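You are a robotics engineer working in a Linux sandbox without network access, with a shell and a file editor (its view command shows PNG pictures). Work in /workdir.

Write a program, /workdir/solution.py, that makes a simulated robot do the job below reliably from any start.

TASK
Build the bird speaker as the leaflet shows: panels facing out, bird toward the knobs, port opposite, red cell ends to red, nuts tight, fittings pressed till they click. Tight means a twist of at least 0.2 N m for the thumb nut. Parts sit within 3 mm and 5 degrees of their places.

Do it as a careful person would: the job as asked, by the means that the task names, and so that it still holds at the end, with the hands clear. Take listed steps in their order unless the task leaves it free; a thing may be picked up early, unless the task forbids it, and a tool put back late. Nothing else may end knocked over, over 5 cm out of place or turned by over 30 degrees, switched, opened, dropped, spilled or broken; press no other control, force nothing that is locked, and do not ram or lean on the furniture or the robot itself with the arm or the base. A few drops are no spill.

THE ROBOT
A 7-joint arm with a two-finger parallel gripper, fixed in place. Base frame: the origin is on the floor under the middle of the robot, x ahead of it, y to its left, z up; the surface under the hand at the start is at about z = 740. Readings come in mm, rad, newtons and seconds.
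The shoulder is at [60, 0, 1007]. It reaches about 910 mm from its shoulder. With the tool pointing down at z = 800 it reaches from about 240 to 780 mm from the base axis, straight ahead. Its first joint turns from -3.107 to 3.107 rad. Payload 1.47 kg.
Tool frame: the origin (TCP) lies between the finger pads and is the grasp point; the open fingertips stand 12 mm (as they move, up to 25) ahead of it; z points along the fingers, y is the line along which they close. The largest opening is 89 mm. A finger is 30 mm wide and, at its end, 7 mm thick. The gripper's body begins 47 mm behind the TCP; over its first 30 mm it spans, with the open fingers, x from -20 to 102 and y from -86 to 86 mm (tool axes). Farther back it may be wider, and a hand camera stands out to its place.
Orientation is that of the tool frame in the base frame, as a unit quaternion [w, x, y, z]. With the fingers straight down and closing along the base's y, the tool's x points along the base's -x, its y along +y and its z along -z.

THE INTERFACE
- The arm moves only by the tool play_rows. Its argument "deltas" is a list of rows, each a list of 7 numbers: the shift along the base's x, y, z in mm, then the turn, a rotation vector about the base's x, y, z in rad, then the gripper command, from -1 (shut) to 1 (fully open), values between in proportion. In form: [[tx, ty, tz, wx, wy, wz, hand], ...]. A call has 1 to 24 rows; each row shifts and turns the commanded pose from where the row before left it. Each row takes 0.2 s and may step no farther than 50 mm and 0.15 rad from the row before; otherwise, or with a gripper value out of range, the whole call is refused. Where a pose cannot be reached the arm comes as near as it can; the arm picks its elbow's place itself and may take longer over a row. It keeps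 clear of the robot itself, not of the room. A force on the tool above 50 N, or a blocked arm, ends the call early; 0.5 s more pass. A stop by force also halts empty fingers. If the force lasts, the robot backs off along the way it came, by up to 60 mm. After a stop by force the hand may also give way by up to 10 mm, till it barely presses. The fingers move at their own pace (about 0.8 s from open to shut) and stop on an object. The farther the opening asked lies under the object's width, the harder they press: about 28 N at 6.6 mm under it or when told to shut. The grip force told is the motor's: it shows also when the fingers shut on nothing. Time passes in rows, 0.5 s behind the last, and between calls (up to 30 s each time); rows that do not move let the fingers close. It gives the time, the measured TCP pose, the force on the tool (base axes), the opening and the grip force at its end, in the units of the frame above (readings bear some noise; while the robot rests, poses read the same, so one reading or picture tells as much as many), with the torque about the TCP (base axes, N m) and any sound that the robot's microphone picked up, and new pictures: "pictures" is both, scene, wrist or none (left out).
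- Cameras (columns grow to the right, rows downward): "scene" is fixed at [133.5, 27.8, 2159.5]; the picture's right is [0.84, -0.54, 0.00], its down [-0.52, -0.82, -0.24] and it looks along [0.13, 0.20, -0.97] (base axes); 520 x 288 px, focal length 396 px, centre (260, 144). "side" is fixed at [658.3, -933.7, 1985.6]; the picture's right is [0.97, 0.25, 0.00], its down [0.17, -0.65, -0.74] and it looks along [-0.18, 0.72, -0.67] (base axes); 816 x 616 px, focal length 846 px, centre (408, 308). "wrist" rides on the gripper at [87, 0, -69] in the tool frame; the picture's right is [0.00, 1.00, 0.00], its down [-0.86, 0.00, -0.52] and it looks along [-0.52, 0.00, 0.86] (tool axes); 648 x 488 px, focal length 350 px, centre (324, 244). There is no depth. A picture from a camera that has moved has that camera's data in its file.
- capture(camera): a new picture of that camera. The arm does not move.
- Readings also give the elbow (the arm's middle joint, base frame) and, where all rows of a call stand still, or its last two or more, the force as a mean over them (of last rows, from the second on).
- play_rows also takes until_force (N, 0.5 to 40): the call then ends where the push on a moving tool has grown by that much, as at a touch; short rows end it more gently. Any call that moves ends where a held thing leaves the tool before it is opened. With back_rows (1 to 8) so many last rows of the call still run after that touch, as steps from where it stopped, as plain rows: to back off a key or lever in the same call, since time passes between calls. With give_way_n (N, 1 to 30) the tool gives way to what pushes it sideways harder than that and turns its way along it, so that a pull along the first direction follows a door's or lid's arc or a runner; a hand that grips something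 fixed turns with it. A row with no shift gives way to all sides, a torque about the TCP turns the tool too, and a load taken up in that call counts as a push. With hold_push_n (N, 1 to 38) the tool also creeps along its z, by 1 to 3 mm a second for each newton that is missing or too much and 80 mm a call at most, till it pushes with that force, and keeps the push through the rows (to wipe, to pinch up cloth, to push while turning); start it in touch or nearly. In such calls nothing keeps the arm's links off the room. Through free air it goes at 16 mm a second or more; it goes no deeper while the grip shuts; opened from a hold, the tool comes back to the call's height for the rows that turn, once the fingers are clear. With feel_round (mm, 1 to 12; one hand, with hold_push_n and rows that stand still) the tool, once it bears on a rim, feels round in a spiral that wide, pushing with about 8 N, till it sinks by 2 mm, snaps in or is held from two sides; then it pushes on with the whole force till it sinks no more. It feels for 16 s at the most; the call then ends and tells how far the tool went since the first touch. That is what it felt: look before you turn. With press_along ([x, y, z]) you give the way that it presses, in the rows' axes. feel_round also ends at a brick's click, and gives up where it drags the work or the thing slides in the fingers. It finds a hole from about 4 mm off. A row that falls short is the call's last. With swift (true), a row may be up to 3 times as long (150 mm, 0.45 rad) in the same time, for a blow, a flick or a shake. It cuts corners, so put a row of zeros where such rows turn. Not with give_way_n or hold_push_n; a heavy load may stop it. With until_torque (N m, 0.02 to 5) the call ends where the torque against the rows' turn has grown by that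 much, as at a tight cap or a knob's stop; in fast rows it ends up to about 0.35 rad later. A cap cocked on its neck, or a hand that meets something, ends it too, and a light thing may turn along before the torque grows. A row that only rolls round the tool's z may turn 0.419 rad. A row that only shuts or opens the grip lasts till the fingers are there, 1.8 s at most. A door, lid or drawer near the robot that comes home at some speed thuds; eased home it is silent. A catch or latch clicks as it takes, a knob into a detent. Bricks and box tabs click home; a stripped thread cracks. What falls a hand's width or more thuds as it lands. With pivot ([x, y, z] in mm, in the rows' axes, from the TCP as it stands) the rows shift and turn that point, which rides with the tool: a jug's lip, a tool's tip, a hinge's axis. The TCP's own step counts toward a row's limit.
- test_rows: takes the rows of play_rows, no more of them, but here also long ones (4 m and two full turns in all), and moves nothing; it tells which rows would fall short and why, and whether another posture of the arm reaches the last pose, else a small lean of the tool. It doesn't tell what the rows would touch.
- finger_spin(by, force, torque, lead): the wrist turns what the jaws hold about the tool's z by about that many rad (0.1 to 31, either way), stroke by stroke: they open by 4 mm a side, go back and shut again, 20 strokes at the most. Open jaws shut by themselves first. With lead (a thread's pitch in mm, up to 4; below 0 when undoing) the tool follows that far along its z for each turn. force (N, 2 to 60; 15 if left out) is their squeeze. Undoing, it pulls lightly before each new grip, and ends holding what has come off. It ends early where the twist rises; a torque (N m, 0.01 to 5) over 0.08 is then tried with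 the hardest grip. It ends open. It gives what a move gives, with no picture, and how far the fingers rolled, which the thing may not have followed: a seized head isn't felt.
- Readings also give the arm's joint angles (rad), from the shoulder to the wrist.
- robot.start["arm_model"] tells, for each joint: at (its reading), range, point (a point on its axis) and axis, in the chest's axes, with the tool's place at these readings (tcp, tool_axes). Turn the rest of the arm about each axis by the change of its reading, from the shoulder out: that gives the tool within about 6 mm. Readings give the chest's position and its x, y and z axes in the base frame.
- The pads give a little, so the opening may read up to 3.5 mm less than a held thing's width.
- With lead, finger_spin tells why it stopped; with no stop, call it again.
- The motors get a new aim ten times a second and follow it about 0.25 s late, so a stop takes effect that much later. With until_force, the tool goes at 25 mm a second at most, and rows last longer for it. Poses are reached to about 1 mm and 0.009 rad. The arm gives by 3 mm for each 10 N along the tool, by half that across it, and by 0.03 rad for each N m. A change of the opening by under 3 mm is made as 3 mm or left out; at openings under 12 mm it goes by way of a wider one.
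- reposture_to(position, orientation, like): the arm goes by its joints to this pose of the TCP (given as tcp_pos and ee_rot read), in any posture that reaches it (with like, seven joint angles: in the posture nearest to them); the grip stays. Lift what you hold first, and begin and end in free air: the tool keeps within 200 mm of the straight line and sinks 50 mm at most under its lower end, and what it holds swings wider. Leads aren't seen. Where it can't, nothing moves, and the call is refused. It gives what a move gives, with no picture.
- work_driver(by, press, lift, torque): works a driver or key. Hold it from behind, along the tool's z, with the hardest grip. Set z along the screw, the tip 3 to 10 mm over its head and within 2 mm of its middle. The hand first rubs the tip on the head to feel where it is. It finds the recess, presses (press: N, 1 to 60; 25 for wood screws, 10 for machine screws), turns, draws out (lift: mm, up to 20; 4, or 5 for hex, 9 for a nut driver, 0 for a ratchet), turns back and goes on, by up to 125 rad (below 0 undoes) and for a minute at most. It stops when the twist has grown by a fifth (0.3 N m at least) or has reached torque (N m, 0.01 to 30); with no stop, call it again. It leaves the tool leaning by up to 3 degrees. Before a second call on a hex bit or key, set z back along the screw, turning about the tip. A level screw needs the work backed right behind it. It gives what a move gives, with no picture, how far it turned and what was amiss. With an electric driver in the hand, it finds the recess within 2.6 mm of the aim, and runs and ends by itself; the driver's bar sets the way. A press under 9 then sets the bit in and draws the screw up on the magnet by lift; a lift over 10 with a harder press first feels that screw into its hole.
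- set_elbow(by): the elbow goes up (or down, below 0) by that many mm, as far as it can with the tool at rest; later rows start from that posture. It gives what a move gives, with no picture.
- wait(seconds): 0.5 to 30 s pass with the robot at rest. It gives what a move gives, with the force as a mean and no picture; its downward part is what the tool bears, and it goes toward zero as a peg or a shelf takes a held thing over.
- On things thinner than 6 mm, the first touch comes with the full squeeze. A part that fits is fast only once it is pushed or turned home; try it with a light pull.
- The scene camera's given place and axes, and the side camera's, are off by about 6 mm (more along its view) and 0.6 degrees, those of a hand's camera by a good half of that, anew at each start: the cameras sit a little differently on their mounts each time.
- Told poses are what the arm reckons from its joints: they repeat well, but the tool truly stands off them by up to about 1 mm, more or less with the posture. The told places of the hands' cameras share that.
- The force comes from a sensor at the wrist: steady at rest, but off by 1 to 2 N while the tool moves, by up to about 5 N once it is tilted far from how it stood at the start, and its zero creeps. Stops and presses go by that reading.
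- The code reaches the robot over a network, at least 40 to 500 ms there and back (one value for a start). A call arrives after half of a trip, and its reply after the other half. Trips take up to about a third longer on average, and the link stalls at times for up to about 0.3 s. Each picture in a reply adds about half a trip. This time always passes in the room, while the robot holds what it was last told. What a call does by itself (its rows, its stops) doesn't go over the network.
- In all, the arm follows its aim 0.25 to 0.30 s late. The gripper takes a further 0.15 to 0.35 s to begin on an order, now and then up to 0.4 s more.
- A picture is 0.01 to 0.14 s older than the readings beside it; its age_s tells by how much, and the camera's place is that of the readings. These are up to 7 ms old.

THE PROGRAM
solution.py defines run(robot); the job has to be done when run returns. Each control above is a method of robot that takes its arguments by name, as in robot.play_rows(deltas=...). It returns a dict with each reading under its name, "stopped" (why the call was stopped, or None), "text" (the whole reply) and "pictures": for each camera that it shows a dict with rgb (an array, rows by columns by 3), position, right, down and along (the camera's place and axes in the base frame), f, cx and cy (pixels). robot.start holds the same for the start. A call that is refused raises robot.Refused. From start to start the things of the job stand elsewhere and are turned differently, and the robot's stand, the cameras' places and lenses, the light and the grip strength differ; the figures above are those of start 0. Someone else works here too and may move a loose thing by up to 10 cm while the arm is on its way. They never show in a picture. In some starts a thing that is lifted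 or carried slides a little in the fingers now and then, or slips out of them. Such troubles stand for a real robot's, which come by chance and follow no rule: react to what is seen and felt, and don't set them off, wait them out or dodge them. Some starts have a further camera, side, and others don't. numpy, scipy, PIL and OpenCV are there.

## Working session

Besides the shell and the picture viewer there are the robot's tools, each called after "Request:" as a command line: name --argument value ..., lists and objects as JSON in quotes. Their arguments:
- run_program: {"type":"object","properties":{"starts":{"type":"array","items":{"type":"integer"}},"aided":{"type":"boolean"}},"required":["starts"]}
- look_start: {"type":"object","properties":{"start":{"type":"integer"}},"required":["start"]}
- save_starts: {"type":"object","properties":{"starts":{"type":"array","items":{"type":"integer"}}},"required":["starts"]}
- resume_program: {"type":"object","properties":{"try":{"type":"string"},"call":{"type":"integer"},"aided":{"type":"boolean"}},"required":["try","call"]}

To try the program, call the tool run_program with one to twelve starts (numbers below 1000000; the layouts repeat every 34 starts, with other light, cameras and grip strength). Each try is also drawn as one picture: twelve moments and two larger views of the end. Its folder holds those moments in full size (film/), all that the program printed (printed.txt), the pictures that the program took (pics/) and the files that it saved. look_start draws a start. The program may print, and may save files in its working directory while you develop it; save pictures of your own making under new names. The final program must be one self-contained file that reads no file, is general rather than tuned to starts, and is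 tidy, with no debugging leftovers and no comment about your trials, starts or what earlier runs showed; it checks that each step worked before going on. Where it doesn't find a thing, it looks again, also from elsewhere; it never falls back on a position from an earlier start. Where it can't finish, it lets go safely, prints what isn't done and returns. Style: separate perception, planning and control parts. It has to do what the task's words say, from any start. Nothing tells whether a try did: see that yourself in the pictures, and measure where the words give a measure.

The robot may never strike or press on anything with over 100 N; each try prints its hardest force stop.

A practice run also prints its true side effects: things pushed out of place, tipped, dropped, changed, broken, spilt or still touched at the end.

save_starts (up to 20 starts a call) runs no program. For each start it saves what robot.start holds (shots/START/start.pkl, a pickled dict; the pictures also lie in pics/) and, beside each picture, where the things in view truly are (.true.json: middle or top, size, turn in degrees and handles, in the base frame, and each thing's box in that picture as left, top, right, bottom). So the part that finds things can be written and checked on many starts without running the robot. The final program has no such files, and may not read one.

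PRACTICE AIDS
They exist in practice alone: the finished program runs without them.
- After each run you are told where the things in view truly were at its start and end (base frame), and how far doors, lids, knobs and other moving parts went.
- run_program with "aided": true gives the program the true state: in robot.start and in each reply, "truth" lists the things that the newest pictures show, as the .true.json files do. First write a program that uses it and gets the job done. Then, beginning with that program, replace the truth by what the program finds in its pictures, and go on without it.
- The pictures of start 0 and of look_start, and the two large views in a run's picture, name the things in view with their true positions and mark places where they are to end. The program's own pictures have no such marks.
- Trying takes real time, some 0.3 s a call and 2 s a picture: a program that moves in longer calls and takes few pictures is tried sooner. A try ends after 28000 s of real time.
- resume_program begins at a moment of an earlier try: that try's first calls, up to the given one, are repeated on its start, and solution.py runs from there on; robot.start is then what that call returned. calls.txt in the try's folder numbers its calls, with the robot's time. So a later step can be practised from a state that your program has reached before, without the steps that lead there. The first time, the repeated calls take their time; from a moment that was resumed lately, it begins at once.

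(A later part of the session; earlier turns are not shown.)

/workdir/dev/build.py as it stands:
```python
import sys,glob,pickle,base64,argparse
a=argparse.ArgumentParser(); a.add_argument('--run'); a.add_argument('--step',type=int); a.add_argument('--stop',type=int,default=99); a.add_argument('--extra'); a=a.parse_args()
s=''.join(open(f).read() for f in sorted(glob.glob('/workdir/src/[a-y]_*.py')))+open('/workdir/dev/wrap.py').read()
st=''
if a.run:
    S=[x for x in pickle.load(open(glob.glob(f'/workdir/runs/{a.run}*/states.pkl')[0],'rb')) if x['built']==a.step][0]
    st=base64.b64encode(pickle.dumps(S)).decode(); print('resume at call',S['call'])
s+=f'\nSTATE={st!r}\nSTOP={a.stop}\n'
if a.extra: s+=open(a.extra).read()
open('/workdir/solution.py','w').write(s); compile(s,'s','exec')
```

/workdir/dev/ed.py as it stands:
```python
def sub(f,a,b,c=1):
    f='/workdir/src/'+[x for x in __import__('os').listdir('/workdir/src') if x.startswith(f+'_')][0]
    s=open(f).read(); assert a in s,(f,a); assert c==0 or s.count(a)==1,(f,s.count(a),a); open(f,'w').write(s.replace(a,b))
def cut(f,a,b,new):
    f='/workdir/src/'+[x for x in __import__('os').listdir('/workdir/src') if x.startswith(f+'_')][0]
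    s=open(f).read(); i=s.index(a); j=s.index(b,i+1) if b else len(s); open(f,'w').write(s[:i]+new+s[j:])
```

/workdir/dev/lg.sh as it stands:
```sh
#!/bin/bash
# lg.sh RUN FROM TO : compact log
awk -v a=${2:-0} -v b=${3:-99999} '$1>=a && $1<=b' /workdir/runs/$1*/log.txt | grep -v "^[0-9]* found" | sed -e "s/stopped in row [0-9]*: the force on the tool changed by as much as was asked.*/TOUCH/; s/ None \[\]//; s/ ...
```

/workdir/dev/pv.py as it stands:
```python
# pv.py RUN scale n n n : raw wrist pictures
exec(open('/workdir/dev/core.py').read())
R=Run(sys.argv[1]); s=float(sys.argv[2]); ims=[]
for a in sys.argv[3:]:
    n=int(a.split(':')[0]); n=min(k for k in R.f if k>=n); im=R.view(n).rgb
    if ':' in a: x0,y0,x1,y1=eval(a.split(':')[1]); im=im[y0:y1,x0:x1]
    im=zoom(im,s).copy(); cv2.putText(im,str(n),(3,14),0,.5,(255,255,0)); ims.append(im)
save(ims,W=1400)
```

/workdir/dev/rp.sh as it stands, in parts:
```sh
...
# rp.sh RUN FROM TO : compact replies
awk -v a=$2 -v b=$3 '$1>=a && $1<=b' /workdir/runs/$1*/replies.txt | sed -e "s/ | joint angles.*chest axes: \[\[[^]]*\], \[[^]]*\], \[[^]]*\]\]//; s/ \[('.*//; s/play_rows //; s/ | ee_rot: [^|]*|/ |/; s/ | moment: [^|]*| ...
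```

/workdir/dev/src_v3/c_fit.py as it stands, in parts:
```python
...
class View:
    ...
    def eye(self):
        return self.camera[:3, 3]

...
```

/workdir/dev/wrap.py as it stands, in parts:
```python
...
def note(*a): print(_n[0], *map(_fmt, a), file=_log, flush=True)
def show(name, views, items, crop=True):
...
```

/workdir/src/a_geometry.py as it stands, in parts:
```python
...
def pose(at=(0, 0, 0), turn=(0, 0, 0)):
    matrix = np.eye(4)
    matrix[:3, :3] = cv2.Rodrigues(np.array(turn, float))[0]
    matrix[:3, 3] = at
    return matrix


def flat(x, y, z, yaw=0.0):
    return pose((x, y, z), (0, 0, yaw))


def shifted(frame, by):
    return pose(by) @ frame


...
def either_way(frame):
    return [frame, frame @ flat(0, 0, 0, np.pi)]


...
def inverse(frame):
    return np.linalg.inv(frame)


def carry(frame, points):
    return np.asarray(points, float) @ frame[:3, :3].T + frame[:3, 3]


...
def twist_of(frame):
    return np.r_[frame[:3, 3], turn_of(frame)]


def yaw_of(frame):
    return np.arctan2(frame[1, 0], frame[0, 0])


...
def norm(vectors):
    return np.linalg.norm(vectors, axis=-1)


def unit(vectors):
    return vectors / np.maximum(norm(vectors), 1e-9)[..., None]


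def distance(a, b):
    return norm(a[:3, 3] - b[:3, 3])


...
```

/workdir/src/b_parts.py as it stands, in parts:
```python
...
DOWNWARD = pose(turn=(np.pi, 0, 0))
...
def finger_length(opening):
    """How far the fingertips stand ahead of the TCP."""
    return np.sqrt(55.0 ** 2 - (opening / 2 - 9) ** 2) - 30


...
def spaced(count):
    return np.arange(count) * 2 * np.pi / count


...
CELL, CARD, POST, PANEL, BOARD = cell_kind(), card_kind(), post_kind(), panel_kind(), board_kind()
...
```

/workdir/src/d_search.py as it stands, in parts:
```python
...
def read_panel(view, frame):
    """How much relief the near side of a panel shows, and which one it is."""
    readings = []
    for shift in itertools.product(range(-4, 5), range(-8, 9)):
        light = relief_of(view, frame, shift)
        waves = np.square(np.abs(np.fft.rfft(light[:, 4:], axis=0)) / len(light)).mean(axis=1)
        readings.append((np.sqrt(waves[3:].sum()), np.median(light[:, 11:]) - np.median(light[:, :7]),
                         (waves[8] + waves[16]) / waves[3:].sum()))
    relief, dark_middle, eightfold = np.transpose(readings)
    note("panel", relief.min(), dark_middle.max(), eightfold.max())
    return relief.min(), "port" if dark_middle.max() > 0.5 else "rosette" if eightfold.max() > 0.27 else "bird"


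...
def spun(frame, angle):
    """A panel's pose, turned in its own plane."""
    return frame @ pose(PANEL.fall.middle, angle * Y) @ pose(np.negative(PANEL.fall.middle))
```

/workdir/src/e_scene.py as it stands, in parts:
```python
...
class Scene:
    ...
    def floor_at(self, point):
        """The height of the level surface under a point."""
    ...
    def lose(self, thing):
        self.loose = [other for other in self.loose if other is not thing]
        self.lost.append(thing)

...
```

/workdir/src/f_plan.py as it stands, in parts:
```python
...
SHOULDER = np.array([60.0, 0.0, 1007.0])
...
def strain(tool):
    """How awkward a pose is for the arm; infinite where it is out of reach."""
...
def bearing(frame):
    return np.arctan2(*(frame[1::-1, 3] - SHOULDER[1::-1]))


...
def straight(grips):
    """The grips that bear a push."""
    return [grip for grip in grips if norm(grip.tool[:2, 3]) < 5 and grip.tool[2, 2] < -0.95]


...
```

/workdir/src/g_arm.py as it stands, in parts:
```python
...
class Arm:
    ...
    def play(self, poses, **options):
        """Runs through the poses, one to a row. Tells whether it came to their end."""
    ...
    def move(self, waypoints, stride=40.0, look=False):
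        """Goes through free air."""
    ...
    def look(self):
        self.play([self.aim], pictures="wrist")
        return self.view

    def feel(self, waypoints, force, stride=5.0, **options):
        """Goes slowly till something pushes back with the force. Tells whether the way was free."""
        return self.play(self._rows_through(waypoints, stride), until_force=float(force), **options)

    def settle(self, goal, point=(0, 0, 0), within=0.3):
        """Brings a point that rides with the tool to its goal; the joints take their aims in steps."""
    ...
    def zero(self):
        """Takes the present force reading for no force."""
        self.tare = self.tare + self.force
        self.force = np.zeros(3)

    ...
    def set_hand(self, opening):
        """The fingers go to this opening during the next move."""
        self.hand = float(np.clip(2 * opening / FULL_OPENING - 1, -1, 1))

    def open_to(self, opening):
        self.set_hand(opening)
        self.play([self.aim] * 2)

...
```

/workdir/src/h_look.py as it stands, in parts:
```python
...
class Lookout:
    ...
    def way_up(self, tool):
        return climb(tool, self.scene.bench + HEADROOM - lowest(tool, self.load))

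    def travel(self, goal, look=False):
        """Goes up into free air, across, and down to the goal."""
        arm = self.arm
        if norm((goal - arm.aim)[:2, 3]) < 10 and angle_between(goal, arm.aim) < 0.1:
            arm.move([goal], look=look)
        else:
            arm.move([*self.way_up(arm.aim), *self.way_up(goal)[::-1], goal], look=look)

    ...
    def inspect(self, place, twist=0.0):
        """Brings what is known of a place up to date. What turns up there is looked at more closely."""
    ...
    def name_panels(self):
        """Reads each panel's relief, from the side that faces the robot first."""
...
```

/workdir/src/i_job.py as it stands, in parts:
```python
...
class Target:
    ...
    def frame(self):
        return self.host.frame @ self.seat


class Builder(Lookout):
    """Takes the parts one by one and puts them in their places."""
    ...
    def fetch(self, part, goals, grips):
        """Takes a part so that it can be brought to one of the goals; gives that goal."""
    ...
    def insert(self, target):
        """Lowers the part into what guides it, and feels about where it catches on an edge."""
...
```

View /workdir/v/m.png

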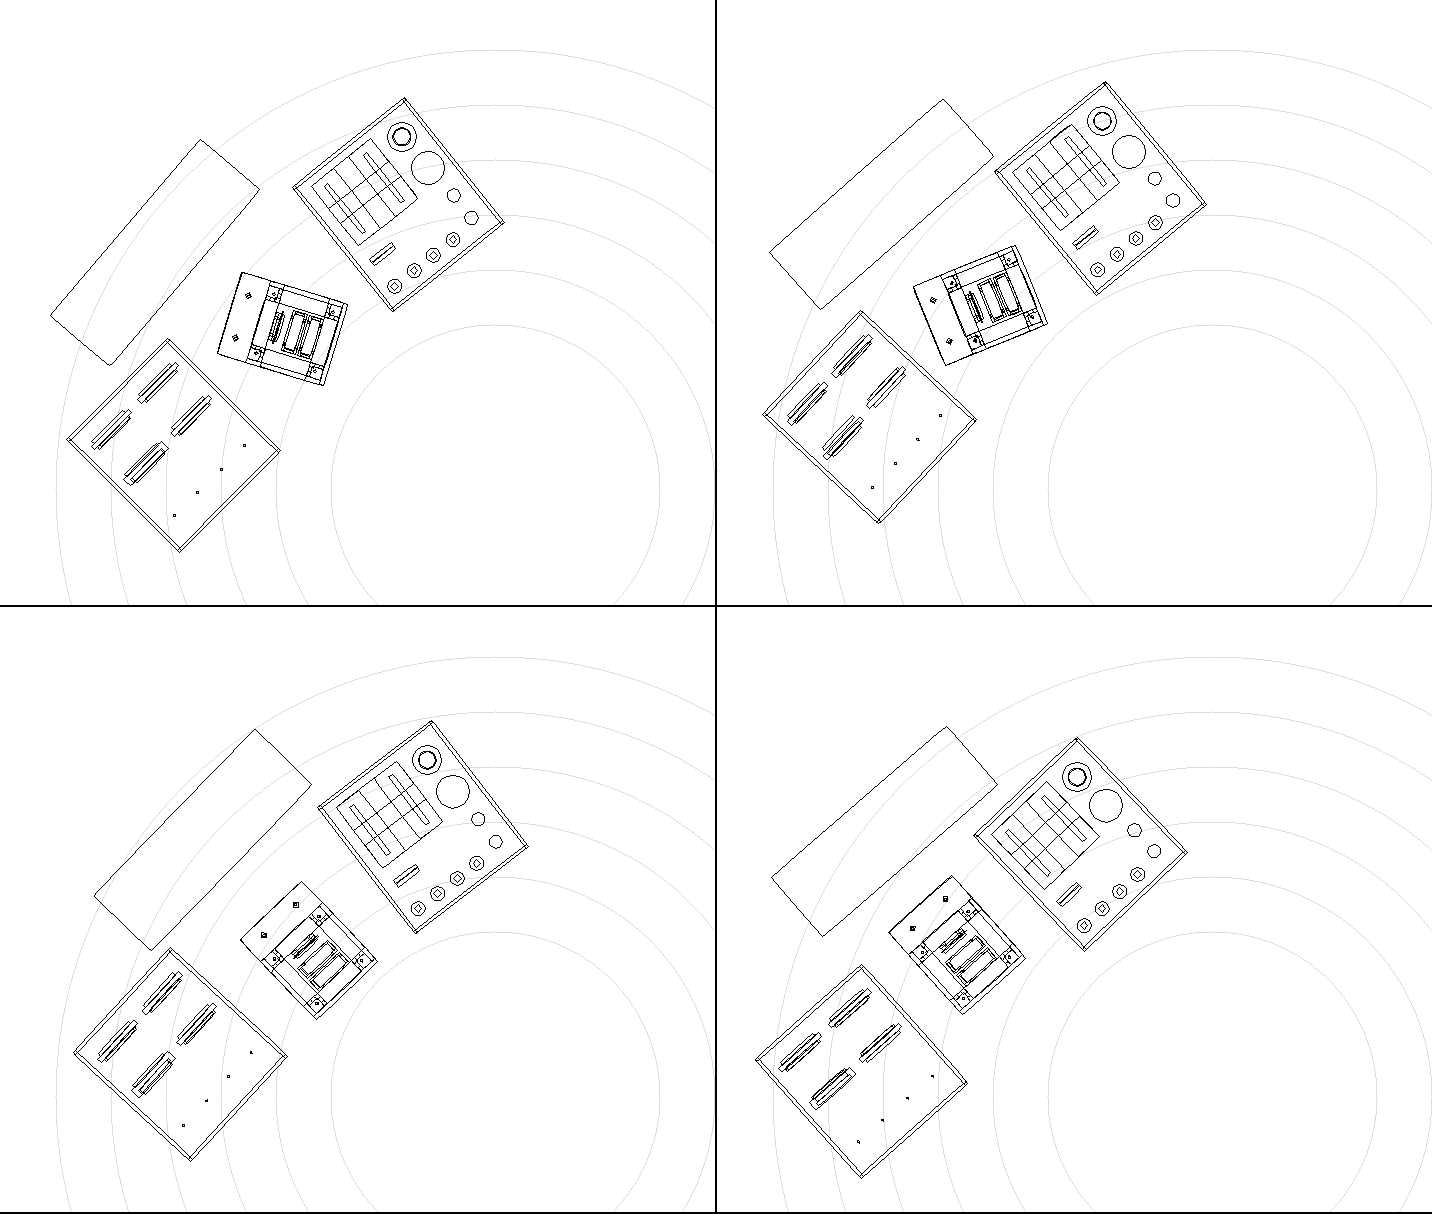

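View /workdir/start0/pics/000_side.png

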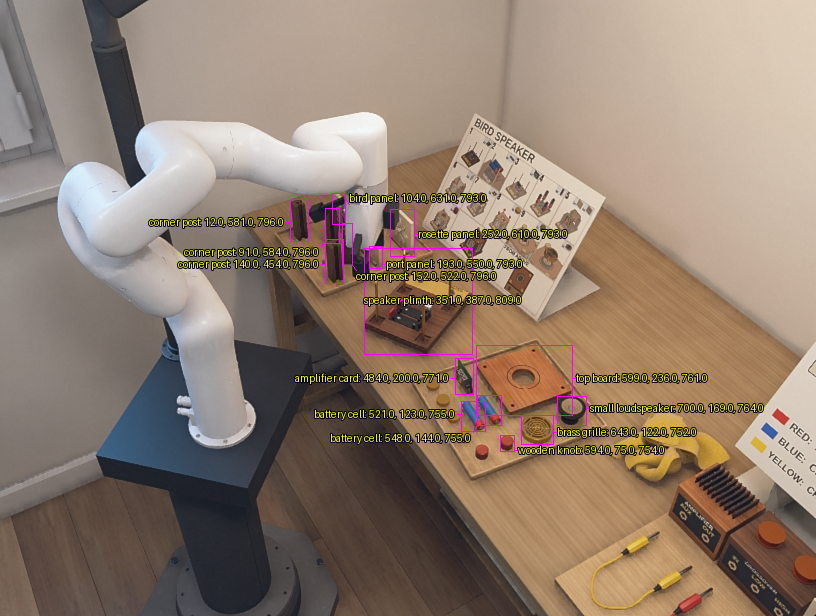

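```bash
cd /workdir; cat > dev/x5.py <<'E'

# practice only: lays a panel flat and probes its relief
def _lay(self, face, up, at, yaw=None):
    arm, scene = self.arm, self.scene
    self.name_panels()
    part = min((p for p in scene.loose if p.face == face and not p.fallen), key=lambda p: distance(p.frame, pose(SHOULDER)))
    b = bearing(pose((*at, 0))) if yaw is None else yaw
    # the top leans toward the robot; the face (-y) is up if it points away from the robot
    goal = flat(*at, scene.floor_at(np.r_[at, 0]) + 3.5, b + (np.pi / 2 if up else -np.pi / 2)) @ pose(turn=(-0.9 if up else 0.9) * X)
    goal = shifted(goal, 47 * np.array([np.cos(b), np.sin(b), 0]))
    self.fetch(part, [goal], straight(PANEL.grips) if face != "rosette" else PANEL.grips)
    tool = goal @ inverse(self.hold.held)
    self.travel(shifted(tool, 15 * Z)); arm.zero(); arm.feel([shifted(tool, -3 * Z)], 3, stride=1.5)
    arm.open_to(24)
    arm.move([shifted(arm.aim, -25 * Z - 12 * np.array([np.cos(b), np.sin(b), 0]))], stride=4)
    arm.move([shifted(arm.aim, -30 * np.array([np.cos(b), np.sin(b), 0]))], stride=4)
    part.frame = arm.tool @ self.hold.held; self.hold = None; scene.lose(part)
    arm.move(self.way_up(arm.aim))
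    self.inspect(np.r_[at, scene.bench])
    part = [p for p in scene.loose if p.fallen][-1]
    note("LIES", part.face, part.middle, part.frame[:3, 1], part.frame[:3, 2])
    return part
def _touch(self, xy, yaw, top):
    arm = self.arm
    tool = flat(*xy, top + finger_length(arm.opening), yaw) @ DOWNWARD
    tool = min(either_way(tool), key=strain)
    arm.move([shifted(tool, 12 * Z)]); arm.settle(shifted(tool, 4 * Z)); arm.zero()
    arm.feel([shifted(tool, -14 * Z)], 3, stride=0.8); arm.play([arm.aim] * 2)
    h = arm.tool[2, 3] - finger_length(arm.opening) - self.scene.bench + 0.3 * arm.force[2]
    f = arm.force
    arm.move([shifted(tool, 12 * Z)])
    return h, f
def _test(self):
    arm, scene = self.arm, self.scene
    part = _lay(self, FACE, True, (665, -15))
    yaw = yaw_of(part.frame); mid = part.middle; z0 = scene.bench
    arm.open_to(0); self.travel(min(either_way(flat(*mid[:2], z0 + 70, yaw) @ DOWNWARD), key=strain))
    for x, z, turn in ((0, 0, 0), (0, 22, 0), (0, 34, 0), (0, 48, 0), (0, -34, 0), (30, 0, 1.57), (48, 0, 1.57), (-36, 0, 1.57)):
        h, f = _touch(self, carry(part.frame, (x, 0, 47.1 + z))[:2], yaw + turn, z0 + 15)
        note("HEIGHT", x, z, h, f)
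    for turn in (0, 0.39, 0.785, 1.57):
        arm.open_to(86 if FACE != "port" else 55)
        tool = min(either_way(flat(*mid[:2], z0 + 8 + finger_length(arm.opening), yaw + turn) @ DOWNWARD), key=strain)
        arm.move([shifted(tool, 20 * Z)]); arm.settle(shifted(tool, 6 * Z)); arm.zero()
        arm.feel([shifted(tool, -4 * Z)], 3, stride=0.8); arm.play([arm.aim] * 2)
        note("DOWN", turn, arm.tool[2, 3] - finger_length(arm.opening) - z0, arm.force)
        tip = arm.tool[2, 3] - finger_length(arm.opening) + 0.3 * arm.force[2] + 0.5
        for w in np.arange(arm.opening - 4, 20, -4):
            arm.set_hand(w); t = arm.aim.copy(); t[2, 3] = tip + finger_length(w + 1)
            arm.play([t] * 3)
            note("  W", w, arm.opening, arm.reply["grip_force"], arm.force, arm.tool[2, 3] - finger_length(arm.opening) - z0)
            if arm.opening > w + 1.5: break
        arm.move([shifted(arm.aim, 30 * Z)], stride=5, look=True)
        note("LIFTED", arm.opening, arm.force); show("lift", [arm.view], [])
        arm.feel([shifted(arm.aim, -29 * Z)], 3, stride=2)
        arm.open_to(arm.opening + 10); arm.move([shifted(arm.aim, 20 * Z)])
    arm.move(self.way_up(arm.aim))
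Builder.run = _test
E
(cat dev/x5.py; echo "FACE='bird'") > /tmp/x.py; python3 dev/build.py --run 021_start0 --step 7 --extra /tmp/x.py
```

```text
resume at call 221
```

Request:
resume_program --try "021_start0" --call 221 --aided true

```text
start 0: the program ran to its end; ended at 785 s after 186 calls; force stops 0; side effects: none; picture: runs/028_start0/film.png
truly, at the start (base frame, mm): speaker plinth middle [351.0, 387.0, 809.0], turned 163.0 degrees; corner post middle [12.0, 581.0, 796.0], turned -45.0 degrees; corner post middle [91.0, 584.0, 796.0], turned -154.0 degrees; corner post middle [152.0, 522.0, 796.0], turned 104.0 degrees; corner post middle [140.0, 454.0, 796.0], turned -45.0 degrees; bird panel middle [104.0, 631.0, 793.0], turned -45.0 degrees; port panel middle [193.0, 550.0, 793.0], turned -45.0 degrees; rosette panel middle [167.0, 695.0, 793.0], turned -45.0 degrees; rosette panel middle [252.0, 610.0, 793.0], turned -45.0 degrees; top board middle [599.0, 236.0, 761.0], turned -52.0 degrees; small loudspeaker middle [700.0, 169.0, 764.0], turned -52.0 degrees; brass grille middle [643.0, 122.0, 752.0], turned -52.0 degrees; amplifier card middle [484.0, 200.0, 771.0], turned -52.0 degrees; battery cell middle [548.0, 144.0, 755.0], turned -52.0 degrees; wooden knob middle [594.0, 75.0, 754.0], turned -52.0 degrees; battery cell middle [521.0, 123.0, 755.0], turned -52.0 degrees
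truly, at the end (base frame, mm): speaker plinth middle [351.0, 387.0, 809.0], turned 163.0 degrees; corner post middle [414.0, 402.0, 809.0], turned 164.0 degrees; corner post middle [382.0, 295.0, 809.0], turned 73.0 degrees; corner post middle [274.0, 327.0, 809.0], turned -17.0 degrees; corner post middle [306.0, 434.0, 809.0], turned -107.0 degrees; bird panel middle [676.0, 6.0, 747.0], turned 109.0 degrees; port panel middle [192.0, 549.0, 793.0], turned -45.0 degrees; rosette panel middle [167.0, 693.0, 793.0], turned -45.0 degrees; rosette panel middle [252.0, 609.0, 793.0], turned -45.0 degrees; top board middle [599.0, 236.0, 761.0], turned -52.0 degrees; small loudspeaker middle [700.0, 169.0, 764.0], turned -52.0 degrees; brass grille middle [643.0, 122.0, 752.0], turned -52.0 degrees; amplifier card middle [354.0, 400.0, 791.0], turned 164.0 degrees; battery cell middle [336.0, 335.0, 776.0], turned 164.0 degrees; wooden knob middle [593.0, 75.0, 754.0], turned -52.0 degrees; battery cell middle [344.0, 365.0, 777.0], turned 163.0 degrees
built 7
```

```bash
cd /workdir; dev/lg.sh 028 235 | grep -v "^[0-9]* \(spot\|held\|search\)" | head -90
```

```text
245 panel 0.04 -0.01 0.17
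245 carving [0.11 0.16 0.64 0.18]
245 fallen panel [0.69 0.58 0.69 0.58] 0.04 bird
251 panel 0.06 -0.01 0.12
251 carving [0.64 0.17 0.12 0.13]
251 fallen panel [0.63 0.48 0.63 0.48] 0.06 bird
251 LIES bird [672.73 1.25 744.57] [-0.01 0.02 -1. ] [-0.96 -0.29 0.01]
259 HEIGHT 0 0 14.59 [-0.4 0.1 0.1]
266 HEIGHT 0 22 14.56 [0. 0.1 0. ]
271 HEIGHT 0 34 14.52 [-0.3 -0.1 0.2]
282 HEIGHT 0 48 8.59 [0. 0. 0.1]
287 HEIGHT 0 -34 12.25 [0.4 0.2 0.3]
298 HEIGHT 30 0 12.14 [-0.5 0.1 0.6]
304 HEIGHT 48 0 8.41 [-0.4 0. 0.5]
309 HEIGHT -36 0 12.21 [-0.4 -0.4 0.5]
316 DOWN 0 8.68 [ 0.2 -0.1 0.7]
317 W 82.00 82.10 0.40 [ 0.4 -0.2 0.7] 8.62
318 W 78.00 77.90 0.60 [ 0.2 -0.1 0.1] 8.88
319 W 74.00 74.00 0.20 [ 0.1 -0.1 0.2] 8.58
320 W 70.00 70.00 0.00 [ 0.1 -0.4 0. ] 8.55
321 W 66.00 66.40 0.00 [ 0.3 -0.3 -0.2] 8.82
322 W 62.00 65.50 16.20 [-0.3 -0.6 1.9] 10.21
323 LIFTED 65.50 [ 0.3 -0.6 -0.5]
333 DOWN 0.39 8.83 [0. 0. 0.5]
334 W 82.40 82.40 0.10 [-0.3 0. 0.1] 8.82
335 W 78.40 78.80 0.00 [-0.4 0.3 0.7] 9.07
336 W 74.40 74.90 0.30 [-0.2 0.1 0. ] 8.84
337 W 70.40 70.70 0.20 [-0.4 0.1 1. ] 8.63
338 W 66.40 67.70 27.00 [ 0.1 0.4 -0.2] 9.44
339 W 62.40 56.30 0.80 [-1.1 0.1 4.2] 12.05
340 W 58.40 59.20 1.80 [-0.7 1.7 5.5] 11.71
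341 W 54.40 54.70 0.00 [-0.6 -0.7 2.3] 11.46
342 W 50.40 51.10 24.50 [ 0.2 -0.1 4.9] 11.96
343 W 46.40 46.40 0.60 [-0.1 -1. 4.3] 14.27
344 W 42.40 41.20 1.60 [-2.4 -1.3 11.9] 14.25
345 W 38.40 33.70 1.20 [-1.8 -1.1 12. ] 14.27
346 W 34.40 35.30 1.40 [-1.2 -1. 11.1] 14.09
347 W 30.40 25.90 0.10 [ 0.6 -1.9 9.5] 14.35
348 W 26.40 26.50 0.10 [ 0.3 0.5 10. ] 14.17
349 W 22.40 22.30 0.00 [-0.3 0.4 10. ] 14.35
350 LIFTED 22.30 [ 0.1 0. -0.1]
361 DOWN 0.79 12.47 [-0.5 -0.2 0.3]
362 W 82.00 82.10 0.10 [0. 0.1 0.2] 13.01
363 W 78.00 78.50 1.50 [0.1 1.1 2.4] 13.77
364 W 74.00 74.90 1.20 [0.1 0.7 2.7] 14.03
365 W 70.00 70.40 1.40 [0.6 1.4 2.9] 14.24
366 W 66.00 66.80 1.00 [-0.5 0.3 2.8] 14.21
367 W 62.00 61.90 0.90 [0.2 1. 2.7] 14.27
368 W 58.00 58.30 1.20 [0.3 0.9 3.6] 14.53
369 W 54.00 54.00 1.50 [0.6 0.9 3.7] 14.33
370 W 50.00 50.40 1.30 [0.8 1. 3.3] 14.24
371 W 46.00 46.80 0.90 [0.5 0.6 2.4] 14.62
372 W 42.00 40.90 0.30 [0.1 0.9 4. ] 14.61
373 W 38.00 38.00 0.20 [-1. 0.3 4.8] 14.62
374 W 34.00 34.40 0.30 [-1.7 -0.2 4.9] 14.62
375 W 30.00 30.40 0.10 [-0.3 0.5 4.7] 14.65
376 W 26.00 25.90 0.70 [0.2 0.9 3.5] 14.64
377 W 22.00 22.00 0.00 [-0.5 -1.3 4.6] 14.34
378 LIFTED 22.00 [-0.1 -0.1 -0.2]
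386 DOWN 1.57 12.33 [0.2 0.1 0.8]
387 W 82.40 82.40 0.20 [-0.1 0. -0.2] 12.22
388 W 78.40 78.50 0.50 [ 0.4 -0.1 0.2] 12.17
389 W 74.40 74.30 0.00 [ 0.5 -0.1 -0.4] 12.36
390 W 70.40 70.40 0.00 [ 0.3 -0.1 -0.5] 12.25
391 W 66.40 66.40 0.20 [ 0.6 0.1 -0.1] 12.52
392 W 62.40 62.80 0.30 [ 0.4 -0.1 0.5] 12.98
393 W 58.40 58.90 0.50 [ 0.6 -0.4 0.6] 12.75
394 W 54.40 54.70 0.10 [ 0.2 0.2 -0.5] 12.46
395 W 50.40 50.80 0.00 [ 0.4 0. -0.5] 13.01
396 W 46.40 46.80 0.50 [ 0.3 -0.1 0. ] 12.83
397 W 42.40 42.80 0.00 [ 0.5 0.2 -0.3] 12.42
398 W 38.40 38.00 0.00 [0. 0.2 0.4] 12.82
399 W 34.40 35.30 0.90 [ 0.2 -1. 1.7] 13.69
400 W 30.40 30.40 1.00 [ 0.2 -1.2 2.8] 14.16
401 W 26.40 26.50 0.10 [0.2 0.6 3.3] 14.27
402 W 22.40 22.30 0.00 [0.3 0.2 3.8] 14.45
403 LIFTED 22.30 [ 0.4 0.1 -0.3]
```

```bash
cd /workdir; python3 dev/pv.py 028 1 251 323; grep -E "^32[0-4] " runs/028*/replies.txt | cut -c1-420 | sed 's/joint angles.*chest axes//' ; grep -E "^323 " runs/028*/replies.txt | grep -o "('bird[^)]*)"
```

```text
320 play_rows {} 3 rows [ 0.    0.    1.16  0.   -0.   -0.  ] hand 0.58 -> t: 645.9 | tcp_pos: [673.2, 1.9, 767.9] | ee_rot: [0.0, 0.803, -0.596, 0.001] | force: [0.0, 0.0, 0.5] | mean force: [0.17, 0.0, 0.49] | moment: [0.01, 0.02, 0.01] | width: 70.0 | grip_force: 0.0 | joint angles: [-0.337, 0.778, 0.426, 1.583, -0.393, 0.866, 1.515] | elbow: [293.0, -59.2, 1182.1] | joints allow a turn about the tool's z of: [2.2
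321 play_rows {} 3 rows [ 0.    0.    1.05  0.   -0.   -0.  ] hand 0.49 -> t: 647.1 | tcp_pos: [673.3, 2.0, 769.1] | ee_rot: [0.0, 0.803, -0.596, 0.001] | force: [0.2, 0.1, 0.3] | mean force: [0.13, 0.06, 0.34] | moment: [0.0, 0.06, 0.02] | width: 66.4 | grip_force: 0.0 | joint angles: [-0.337, 0.777, 0.426, 1.583, -0.393, 0.867, 1.513] | elbow: [293.1, -58.9, 1183.1] | joints allow a turn about the tool's z of: [2.2
322 play_rows {} 3 rows [ 0.    0.    0.95  0.   -0.   -0.  ] hand 0.40 -> t: 648.9 | tcp_pos: [673.4, 1.9, 770.7] | ee_rot: [-0.001, 0.803, -0.596, 0.001] | force: [-0.4, -0.2, 2.4] | mean force: [-0.27, -0.3, 1.74] | moment: [0.1, 0.01, 0.04] | width: 65.5 | grip_force: 16.2 | joint angles: [-0.34, 0.773, 0.428, 1.585, -0.389, 0.867, 1.511] | elbow: [291.9, -59.0, 1183.0] | joints allow a turn about the tool's z of
323 play_rows {'pictures': 'wrist'} 7 rows [ 0.  0. 30. -0.  0. -0.] hand 0.40 -> t: 650.9 | tcp_pos: [672.9, 1.9, 799.8] | ee_rot: [0.0, 0.803, -0.595, 0.001] | force: [0.2, -0.2, 0.0] | moment: [0.03, 0.05, 0.01] | width: 65.5 | grip_force: 15.2 | joint angles: [-0.344, 0.723, 0.44, 1.58, -0.363, 0.922, 1.496] | elbow: [282.9, -56.1, 1194.9] | joints allow a turn about the tool's z of: [2.269, -4.887] | chest posit
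324 play_rows {'until_force': 3.0} 15 rows [  0.   0. -29.  -0.   0.   0.] hand 0.40 -> t: 654.6 | tcp_pos: [673.3, 1.3, 771.2] | ee_rot: [0.0, 0.803, -0.595, 0.001] | force: [0.2, 0.3, 0.0] | moment: [-0.05, 0.04, 0.02] | width: 65.5 | grip_force: 15.9 | joint angles: [-0.33, 0.77, 0.415, 1.583, -0.379, 0.869, 1.504] | elbow: [292.0, -56.9, 1184.1] | joints allow a turn about the tool's z of: [2.269, -4.887] | chest
('bird pane', 670.0, 2.0, 776.0, 107.0, 90)
```

View /workdir/v/m.png

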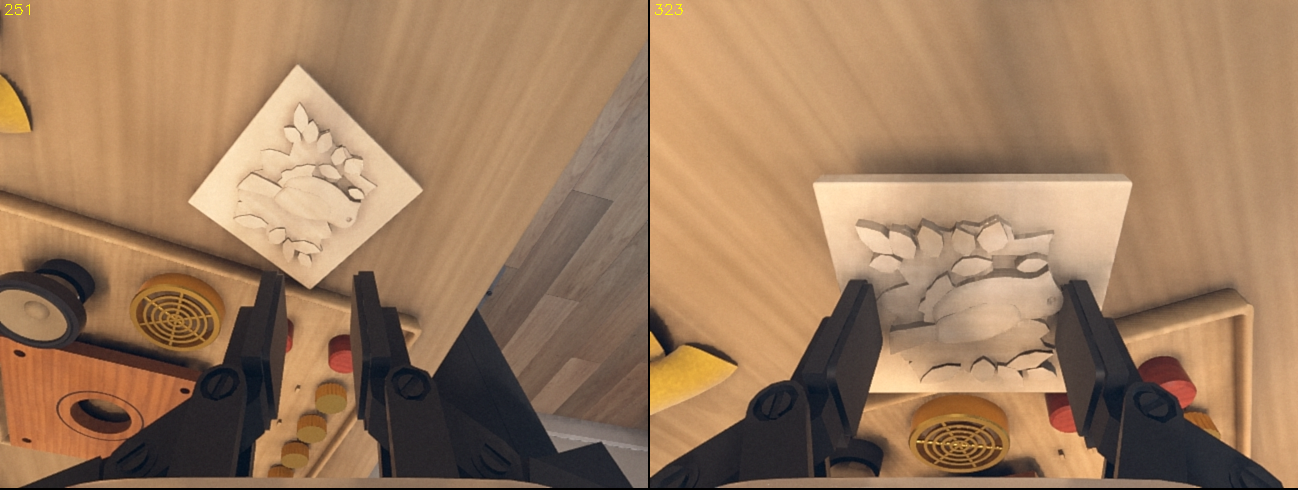

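```bash
cd /workdir; python3 - <<'E'
s=open('dev/x5.py').read()
s=s.replace("if arm.opening > w + 1.5: break","if arm.reply['grip_force'] > 8: break")
s=s.replace("for x, z, turn in ((0, 0, 0), (0, 22, 0), (0, 34, 0), (0, 48, 0), (0, -34, 0), (30, 0, 1.57), (48, 0, 1.57), (-36, 0, 1.57)):","for x, z, turn in PROBES:")
s=s.replace("for turn in (0, 0.39, 0.785, 1.57):","for turn in TURNS:")
s=s.replace("np.arange(arm.opening - 4, 20, -4)","np.arange(arm.opening - 4, 20, -3.2)")
open('dev/x5.py','w').write(s)
E
(cat dev/x5.py; echo "FACE='rosette'; PROBES=[(0,z,0) for z in (0,20,28,34,38,41,46)]; TURNS=(0.39,0,1.57,0.785)") > /tmp/x.py; python3 dev/build.py --run 021_start0 --step 7 --extra /tmp/x.py
```

```text
resume at call 221
```

Request:
resume_program --try "021_start0" --call 221 --aided true

```text
start 0: the program ran to its end; ended at 708 s after 147 calls; force stops 0; side effects: none; picture: runs/029_start0/film.png
truly, at the start (base frame, mm): speaker plinth middle [351.0, 387.0, 809.0], turned 163.0 degrees; corner post middle [12.0, 581.0, 796.0], turned -45.0 degrees; corner post middle [91.0, 584.0, 796.0], turned -154.0 degrees; corner post middle [152.0, 522.0, 796.0], turned 104.0 degrees; corner post middle [140.0, 454.0, 796.0], turned -45.0 degrees; bird panel middle [104.0, 631.0, 793.0], turned -45.0 degrees; port panel middle [193.0, 550.0, 793.0], turned -45.0 degrees; rosette panel middle [167.0, 695.0, 793.0], turned -45.0 degrees; rosette panel middle [252.0, 610.0, 793.0], turned -45.0 degrees; top board middle [599.0, 236.0, 761.0], turned -52.0 degrees; small loudspeaker middle [700.0, 169.0, 764.0], turned -52.0 degrees; brass grille middle [643.0, 122.0, 752.0], turned -52.0 degrees; amplifier card middle [484.0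, 200.0, 771.0], turned -52.0 degrees; battery cell middle [548.0, 144.0, 755.0], turned -52.0 degrees; wooden knob middle [594.0, 75.0, 754.0], turned -52.0 degrees; battery cell middle [521.0, 123.0, 755.0], turned -52.0 degrees
truly, at the end (base frame, mm): speaker plinth middle [351.0, 387.0, 809.0], turned 163.0 degrees; corner post middle [414.0, 402.0, 809.0], turned 164.0 degrees; corner post middle [382.0, 295.0, 809.0], turned 73.0 degrees; corner post middle [274.0, 327.0, 809.0], turned -17.0 degrees; corner post middle [306.0, 434.0, 809.0], turned -107.0 degrees; bird panel middle [103.0, 630.0, 793.0], turned -45.0 degrees; port panel middle [193.0, 550.0, 793.0], turned -45.0 degrees; rosette panel middle [167.0, 694.0, 793.0], turned -45.0 degrees; rosette panel middle [669.0, -15.0, 746.0], turned 88.0 degrees; top board middle [599.0, 236.0, 761.0], turned -52.0 degrees; small loudspeaker middle [700.0, 169.0, 764.0], turned -52.0 degrees; brass grille middle [643.0, 122.0, 752.0], turned -52.0 degrees; amplifier card middle [354.0, 400.0, 791.0], turned 164.0 degrees; battery cell middle [336.0, 335.0, 776.0], turned 164.0 degrees; wooden knob middle [593.0, 75.0, 754.0], turned -52.0 degrees; battery cell middle [344.0, 365.0, 777.0], turned 163.0 degrees
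as stopped: " + self.hitch)
<run_path>.Setback: the arm was stopped: stopped in row 3: the held thing left the tool; the commanded pose is now the measured one

built 7
```

```bash
cd /workdir; dev/lg.sh 029 235 | grep -v "^[0-9]* \(spot\|held\|search\)" | awk '$2!="W" || $5>5' | head -60; (cat dev/x5.py; echo "FACE='port'; PROBES=[(0,z,0) for z in (0,22,30)]; TURNS=(0,1.57)") > /tmp/x.py; python3 dev/build.py --run 021_start0 --step 7 --extra /tmp/x.py
```

```text
245 panel 0.03 0.06 0.74
245 fallen panel [0.7 0.64 0.7 0.64] 0.03 rosette
250 panel 0.05 0.13 0.56
250 fallen panel [0.67 0.44 0.67 0.44] 0.05 rosette
250 LIES rosette [669.45 -14.46 744.65] [ 0. 0.01 -1. ] [ 1. -0.01 0. ]
258 HEIGHT 0 0 13.27 [ 0.1 -0. -0. ]
265 HEIGHT 0 20 12.36 [ 0.2 -0.2 0.3]
274 HEIGHT 0 28 11.92 [-0.2 0.3 0.5]
283 HEIGHT 0 34 11.48 [0.2 0.1 0.7]
292 HEIGHT 0 38 11.03 [ 0. -0.1 0.2]
297 HEIGHT 0 41 8.66 [0.1 0.4 0.3]
302 HEIGHT 0 46 9.40 [-1.3 -0.6 3.1]
307 DOWN 0.39 8.60 [-0.4 -0.5 1. ]
315 W 59.60 62.80 14.10 [ 0.3 -0.2 -0.2] 9.80
316 LIFTED 62.80 [ 0.2 -0.3 -0.4]
330 DOWN 0 7.90 [-0.3 0.4 0.6]
336 W 66.00 68.00 15.90 [-0.3 0.2 1. ] 9.14
337 LIFTED 68.00 [-0.1 0.3 -0.4]
345 DOWN 1.57 8.29 [-0.2 0.5 0.5]
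351 W 65.70 68.00 17.70 [0.1 0.3 0.7] 9.15
352 LIFTED 68.00 [-0.2 0.1 -0.3]
361 DOWN 0.79 8.37 [-0.2 0. 0.9]
367 W 66.40 68.00 27.00 [ 0. 0.3 -0.1] 9.65
368 Traceback (most recent call last): File "solution.py" line 2495 in run try: b.run() ~~~~~^^ File "solution.py" line 2554 in _test arm.move([shifted(arm.aim 30 * Z)] stride=5 look=True) ~~~~~~~~^^^^^^^^^^^^^
resume at call 221
```

Request:
resume_program --try "021_start0" --call 221 --aided true

```text
start 0: the program ran to its end; ended at 613 s after 83 calls; force stops 0; side effects: none; picture: runs/030_start0/film.png
truly, at the start (base frame, mm): speaker plinth middle [351.0, 387.0, 809.0], turned 163.0 degrees; corner post middle [12.0, 581.0, 796.0], turned -45.0 degrees; corner post middle [91.0, 584.0, 796.0], turned -154.0 degrees; corner post middle [152.0, 522.0, 796.0], turned 104.0 degrees; corner post middle [140.0, 454.0, 796.0], turned -45.0 degrees; bird panel middle [104.0, 631.0, 793.0], turned -45.0 degrees; port panel middle [193.0, 550.0, 793.0], turned -45.0 degrees; rosette panel middle [167.0, 695.0, 793.0], turned -45.0 degrees; rosette panel middle [252.0, 610.0, 793.0], turned -45.0 degrees; top board middle [599.0, 236.0, 761.0], turned -52.0 degrees; small loudspeaker middle [700.0, 169.0, 764.0], turned -52.0 degrees; brass grille middle [643.0, 122.0, 752.0], turned -52.0 degrees; amplifier card middle [484.0, 200.0, 771.0], turned -52.0 degrees; battery cell middle [548.0, 144.0, 755.0], turned -52.0 degrees; wooden knob middle [594.0, 75.0, 754.0], turned -52.0 degrees; battery cell middle [521.0, 123.0, 755.0], turned -52.0 degrees
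truly, at the end (base frame, mm): speaker plinth middle [351.0, 387.0, 809.0], turned 163.0 degrees; corner post middle [414.0, 402.0, 809.0], turned 164.0 degrees; corner post middle [382.0, 295.0, 809.0], turned 73.0 degrees; corner post middle [274.0, 327.0, 809.0], turned -17.0 degrees; corner post middle [306.0, 434.0, 809.0], turned -107.0 degrees; bird panel middle [103.0, 630.0, 793.0], turned -45.0 degrees; port panel middle [670.0, -15.0, 746.0], turned 88.0 degrees; rosette panel middle [167.0, 694.0, 793.0], turned -45.0 degrees; rosette panel middle [252.0, 610.0, 793.0], turned -45.0 degrees; top board middle [599.0, 236.0, 761.0], turned -52.0 degrees; small loudspeaker middle [700.0, 169.0, 764.0], turned -52.0 degrees; brass grille middle [643.0, 122.0, 752.0], turned -52.0 degrees; amplifier card middle [354.0, 400.0, 791.0], turned 164.0 degrees; battery cell middle [336.0, 335.0, 776.0], turned 164.0 degrees; wooden knob middle [593.0, 75.0, 754.0], turned -52.0 degrees; battery cell middle [344.0, 365.0, 777.0], turned 163.0 degrees
built 7
```

```bash
cd /workdir; dev/lg.sh 030 235 | grep -v "^[0-9]* \(spot\|held\|search\)" | awk '$2!="W" || $5>5' | head -60
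```

```text
245 panel 0.01 1.11 0.11
245 fallen panel [0.68 0.62 0.68 0.62] 0.01 port
250 panel 0.02 1.26 0.11
250 fallen panel [0.68 0.41 0.68 0.41] 0.02 port
250 LIES port [671.17 -15.8 744.8 ] [-0. -0.01 1. ] [ 1. -0.03 0. ]
262 HEIGHT 0 0 12.58 [-0.1 0.2 0.4]
267 HEIGHT 0 22 12.70 [ 0.1 0. -0.2]
272 HEIGHT 0 30 8.97 [-0.2 -0.3 0.7]
277 DOWN 0 8.77 [-0.4 0. 0.8]
283 W 34.70 36.70 17.20 [ 0.1 -0.4 -0.2] 8.82
284 LIFTED 36.70 [ 0. -0.2 -0.5]
293 DOWN 1.57 9.07 [-0.2 0. 0.4]
299 W 34.70 36.70 18.20 [ 0.2 -0.1 -0.1] 8.62
300 LIFTED 36.70 [ 0.1 0. -0.4]
```

```bash
cd /workdir; cat > dev/x6.py <<'E'

def _scoop(self, part, roll, inward=4.0, drift=8.0):
    arm, scene = self.arm, self.scene
    # the edge that faces the robot
    toward = unit((SHOULDER - part.middle) * (1, 1, 0))
    f = max((spun(part.frame, a) for a in spaced(4)), key=lambda f: f[:3, 2] @ toward)
    f = max(either_way(f), key=lambda f: f[2, 1])          # y up
    half = 47.1 if abs(f[:3, 2] @ part.frame[:3, 2]) > 0.5 else 48.25
    near, far = carry(f, (0, -4, 47.1 + half)), carry(f, (0, -4, 47.1 - half))
    out = unit(f[:3, 2] * (1, 1, 0)); side = np.cross(Z, out)
    W = 26.0
    z = -np.cos(roll) * Z - np.sin(roll) * out
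    turns_ = []
    for x in (side, -side):
        t = np.eye(4); t[:3, :3] = np.column_stack([x, np.cross(z, x), z]); t[:3, 3] = near; turns_.append(t)
    base = min(turns_, key=strain)
    under = np.cos(roll) * out - np.sin(roll) * Z
    def at(tip): return shifted(base, tip - under * W / 2 - z * finger_length(W) - base[:3, 3])
    note("SCOOP gap", near[2] - scene.bench, far[2] - scene.bench, strain(base))
    arm.set_hand(W)
    tip = np.r_[near[:2], scene.bench + 7 * np.sin(roll)] + 6 * out
    self.travel(at(tip + 12 * Z)); arm.settle(at(tip + 4 * Z)); arm.zero()
    arm.feel([at(tip - 5 * Z)], 2.5, stride=0.8); arm.play([arm.aim] * 2)
    rest = arm.tool[2, 3] + 0.25 * arm.force[2] - at(tip)[2, 3]
    note("FLOOR", rest, arm.force)
    tip = tip + (rest + 0.1) * Z
    arm.play([at(tip - k * out) for k in np.arange(0, 6 + inward + .1, 1.0)] + [at(tip - (6 + inward) * out)] * 2, pictures="wrist")
    note("HOOKED", twist_of(arm.tool)[:3] - twist_of(at(tip - (6 + inward) * out))[:3], arm.force); show("hook", [arm.view], [])
    tip = tip - (6 + inward) * out
    foot = np.r_[tip[:2], scene.bench] - (2 * half - 1) * out
    R = norm(tip - foot); a0 = np.arcsin((tip[2] - foot[2]) / R); a1 = np.pi / 2 - roll - 0.1
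    def arc(k): a = a0 + k * (a1 - a0); return foot + (R - drift * k ** 0.7) * (np.cos(a) * out + np.sin(a) * Z)
    for k0, k1 in ((0, .15), (.15, .5), (.5, 1)):
        arm.play([at(arc(k)) for k in np.linspace(k0, k1, 12)] + [at(arc(k1))] * 2, pictures="wrist"); show("arc", [arm.view], [])
        note("ARC", k1, arm.force)
    arm.play([at(arc(1) + k * z) for k in np.linspace(1, 8, 8)] + [at(arc(1) + 8 * z)] * 2, pictures="wrist"); show("deep", [arm.view], [])
    arm.open_to(0); arm.look(); show("shut", [arm.view], []); note("SHUT", arm.opening, arm.force)
    if arm.opening > 5:
        arm.play([shifted(arm.aim, k * Z) for k in (5, 10, 15, 20, 20)], pictures="wrist"); show("up", [arm.view], []); note("UP", arm.opening)
        arm.feel([shifted(arm.aim, -20 * Z)], 3, stride=2)
        arm.open_to(24)
        arm.move([shifted(arm.aim, -25 * Z + 25 * out)], stride=4); arm.move([shifted(arm.aim, -20 * Z + 40 * out)], stride=4)
    arm.move(self.way_up(arm.aim))
    scene.lose(part); self.inspect(part.middle)
    return [p for p in scene.loose if p.fallen][-1]
def _test(self):
    part = _lay(self, FACE, False, (665, -15))
    for roll in ROLLS: part = _scoop(self, part, roll)
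Builder.run = _test
E
python3 - <<'E'
import sys; sys.path.insert(0,'/workdir/dev')
from ed import *
sub('d','''    return relief.min(), "port" if dark_middle.max() > 0.5 else "rosette" if eightfold.max() > 0.27 else "bird"''',
'''    if dark_middle.max() > 0.5:
        return dark_middle.max(), "port"
    return relief.min(), "rosette" if eightfold.max() > 0.27 else "bird"''')
E
(cat dev/x5.py dev/x6.py; echo "FACE='port'; ROLLS=(0.35,0.45,0.55)") > /tmp/x.py; python3 dev/build.py --run 021_start0 --step 7 --extra /tmp/x.py
```

```text
resume at call 221
```

Request:
resume_program --try "021_start0" --call 221

```text
start 0: the program ran to its end; ended at 759 s after 95 calls; force stops 0; side effects: none; picture: runs/031_start0/film.png
truly, at the start (base frame, mm): speaker plinth middle [351.0, 387.0, 809.0], turned 163.0 degrees; corner post middle [12.0, 581.0, 796.0], turned -45.0 degrees; corner post middle [91.0, 584.0, 796.0], turned -154.0 degrees; corner post middle [152.0, 522.0, 796.0], turned 104.0 degrees; corner post middle [140.0, 454.0, 796.0], turned -45.0 degrees; bird panel middle [104.0, 631.0, 793.0], turned -45.0 degrees; port panel middle [193.0, 550.0, 793.0], turned -45.0 degrees; rosette panel middle [167.0, 695.0, 793.0], turned -45.0 degrees; rosette panel middle [252.0, 610.0, 793.0], turned -45.0 degrees; top board middle [599.0, 236.0, 761.0], turned -52.0 degrees; small loudspeaker middle [700.0, 169.0, 764.0], turned -52.0 degrees; brass grille middle [643.0, 122.0, 752.0], turned -52.0 degrees; amplifier card middle [484.0, 200.0, 771.0], turned -52.0 degrees; battery cell middle [548.0, 144.0, 755.0], turned -52.0 degrees; wooden knob middle [594.0, 75.0, 754.0], turned -52.0 degrees; battery cell middle [521.0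, 123.0, 755.0], turned -52.0 degrees
truly, at the end (base frame, mm): speaker plinth middle [351.0, 387.0, 809.0], turned 163.0 degrees; corner post middle [414.0, 402.0, 809.0], turned 164.0 degrees; corner post middle [382.0, 295.0, 809.0], turned 73.0 degrees; corner post middle [274.0, 327.0, 809.0], turned -17.0 degrees; corner post middle [306.0, 434.0, 809.0], turned -107.0 degrees; bird panel middle [103.0, 630.0, 793.0], turned -45.0 degrees; port panel middle [689.0, -13.0, 746.0], turned -92.0 degrees; rosette panel middle [167.0, 694.0, 793.0], turned -45.0 degrees; rosette panel middle [252.0, 610.0, 793.0], turned -45.0 degrees; top board middle [599.0, 236.0, 761.0], turned -52.0 degrees; small loudspeaker middle [700.0, 169.0, 764.0], turned -52.0 degrees; brass grille middle [643.0, 122.0, 752.0], turned -52.0 degrees; amplifier card middle [354.0, 400.0, 791.0], turned 164.0 degrees; battery cell middle [336.0, 335.0, 776.0], turned 164.0 degrees; wooden knob middle [593.0, 75.0, 754.0], turned -52.0 degrees; battery cell middle [344.0, 365.0, 777.0], turned 163.0 degrees
ine 2606, in _scoop
    return [p for p in scene.loose if p.fallen][-1]
           ~~~~~~~~~~~~~~~~~~~~~~~~~~~~~~~~~~~~^^^^
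IndexError: list index out of range

built 7
```

```bash
cd /workdir; dev/lg.sh 031 235 | grep -v "^[0-9]* \(spot\|held\|search\)" | head -60; ls runs/031*/o_* | sed 's/.*o_//' | tr '\n' ' '
```

```text
246 panel 0.00 0.00 0.12
246 fallen panel [0.64 0.68 0.64 0.68] 0.00 bird
251 panel 0.00 0.05 0.07
251 fallen panel [0.7 0.5 0.7 0.5] 0.00 bird
251 LIES port [669.68 -14.14 749.05] [-0.01 -0.02 1. ] [ 1. -0.02 0.01]
251 SCOOP gap 3.93 4.71 0.19
256 FLOOR 0.68 [0.4 0.1 0.3]
257 HOOKED [0.39 0.1 0.17] [0.1 0.3 0.3]
258 ARC 0.15 [ 0.2 0.1 -0.2]
259 ARC 0.50 [ 0. -0.1 0.1]
260 ARC 1 [ 0.1 0.1 -0.2]
263 SHUT 0.00 [ 0.4 -0.2 -0.1]
267 panel 0.00 0.01 0.11
267 fallen panel [0.64 0.48 0.64 0.48] 0.00 bird
272 panel 0.00 0.04 0.06
272 fallen panel [0.66 0.52 0.66 0.52] 0.00 bird
272 SCOOP gap 3.53 4.85 0.17
282 FLOOR 0.39 [ 0.4 -0.1 0.6]
283 HOOKED [0.78 0.3 0.29] [ 0.2 -0.1 0.2]
284 ARC 0.15 [ 0.2 0.1 -0.1]
285 ARC 0.50 [ 0. -0.1 0.1]
286 ARC 1 [ 0.4 0. -0.2]
289 SHUT 0.00 [-0.2 0. 0.3]
294 panel 0.00 0.00 0.14
294 fallen panel [0.6 0.65 0.6 0.65] 0.00 bird
299 panel 0.01 0.02 0.03
299 fallen panel [0.6 0.37 0.6 0.37] 0.01 bird
299 SCOOP gap 1.19 0.40 0.20
305 FLOOR -2.77 [0.1 0.6 0.2]
306 HOOKED [ 0.46 -0.15 -0.07] [-0.1 0. 0.1]
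307 ARC 0.15 [ 0. -0.1 -0.3]
308 ARC 0.50 [0.2 0.2 0.1]
309 ARC 1 [ 0.2 0. -0.1]
312 SHUT 0.00 [ 0. -0.4 0. ]
316 Traceback (most recent call last): File "solution.py" line 2497 in run try: b.run() ~~~~~^^ File "solution.py" line 2609 in _test for roll in ROLLS: part = _scoop(self part roll) ~~~~~~^^^^^^^^^^^^^^^^^^ Fi
0223_001_spot.jpg 0224_002_spot.jpg 0225_003_spot.jpg 0226_004_spot.jpg 0227_005_spot.jpg 0229_006_spot.jpg 0244_007_found.jpg 0244_010_spot.jpg 0244_013_spot.jpg 0244_016_spot.jpg 0245_008_found.jpg 0245_011_spot.jpg 0245_014_spot.jpg 0245_017_spot.jpg 0245_022_found.jpg 0246_009_found.jpg 0246_012_spot.jpg 0246_015_spot.jpg 0246_018_spot.jpg 0248_019_found.jpg 0250_020_found.jpg 0251_021_found.jpg 0257_023_hook.jpg 0258_024_arc.jpg 0259_025_arc.jpg 0260_026_arc.jpg 0261_027_deep.jpg 0263_028_shut.jpg 0265_029_found.jpg 0265_032_spot.jpg 0265_035_spot.jpg 0265_038_spot.jpg 0266_030_found.jpg 0266_033_spot.jpg 0266_036_spot.jpg 0266_039_spot.jpg 0266_044_found.jpg 0267_031_found.jpg 0267_034_spot.jpg 0267_037_spot.jpg 0267_040_spot.jpg 0269_041_found.jpg 0271_042_found.jpg 0272_043_found.jpg 0283_045_hook.jpg 0284_046_arc.jpg 0285_047_arc.jpg 0286_048_arc.jpg 0287_049_deep.jpg 0289_050_shut.jpg 0292_051_found.jpg 0292_054_spot.jpg 0292_057_spot.jpg 0292_060_spot.jpg 0293_052_found.jpg 0293_055_spot.jpg 0293_058_spot.jpg 0293_061_spot.jpg 0293_066_found.jpg 0294_053_found.jpg 0294_056_spot.jpg 0294_059_spot.jpg 0294_062_spot.jpg 0296_063_found.jpg 0298_064_found.jpg 0299_065_found.jpg 0306_067_hook.jpg 0307_068_arc.jpg 0308_069_arc.jpg 0309_070_arc.jpg 0310_071_deep.jpg 0312_072_shut.jpg 0314_073_spot.jpg 0314_076_spot.jpg 0314_079_spot.jpg 0315_074_spot.jpg 0315_077_spot.jpg 0315_080_spot.jpg 0316_075_spot.jpg 0316_078_spot.jpg 0316_081_spot.jpg 
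```

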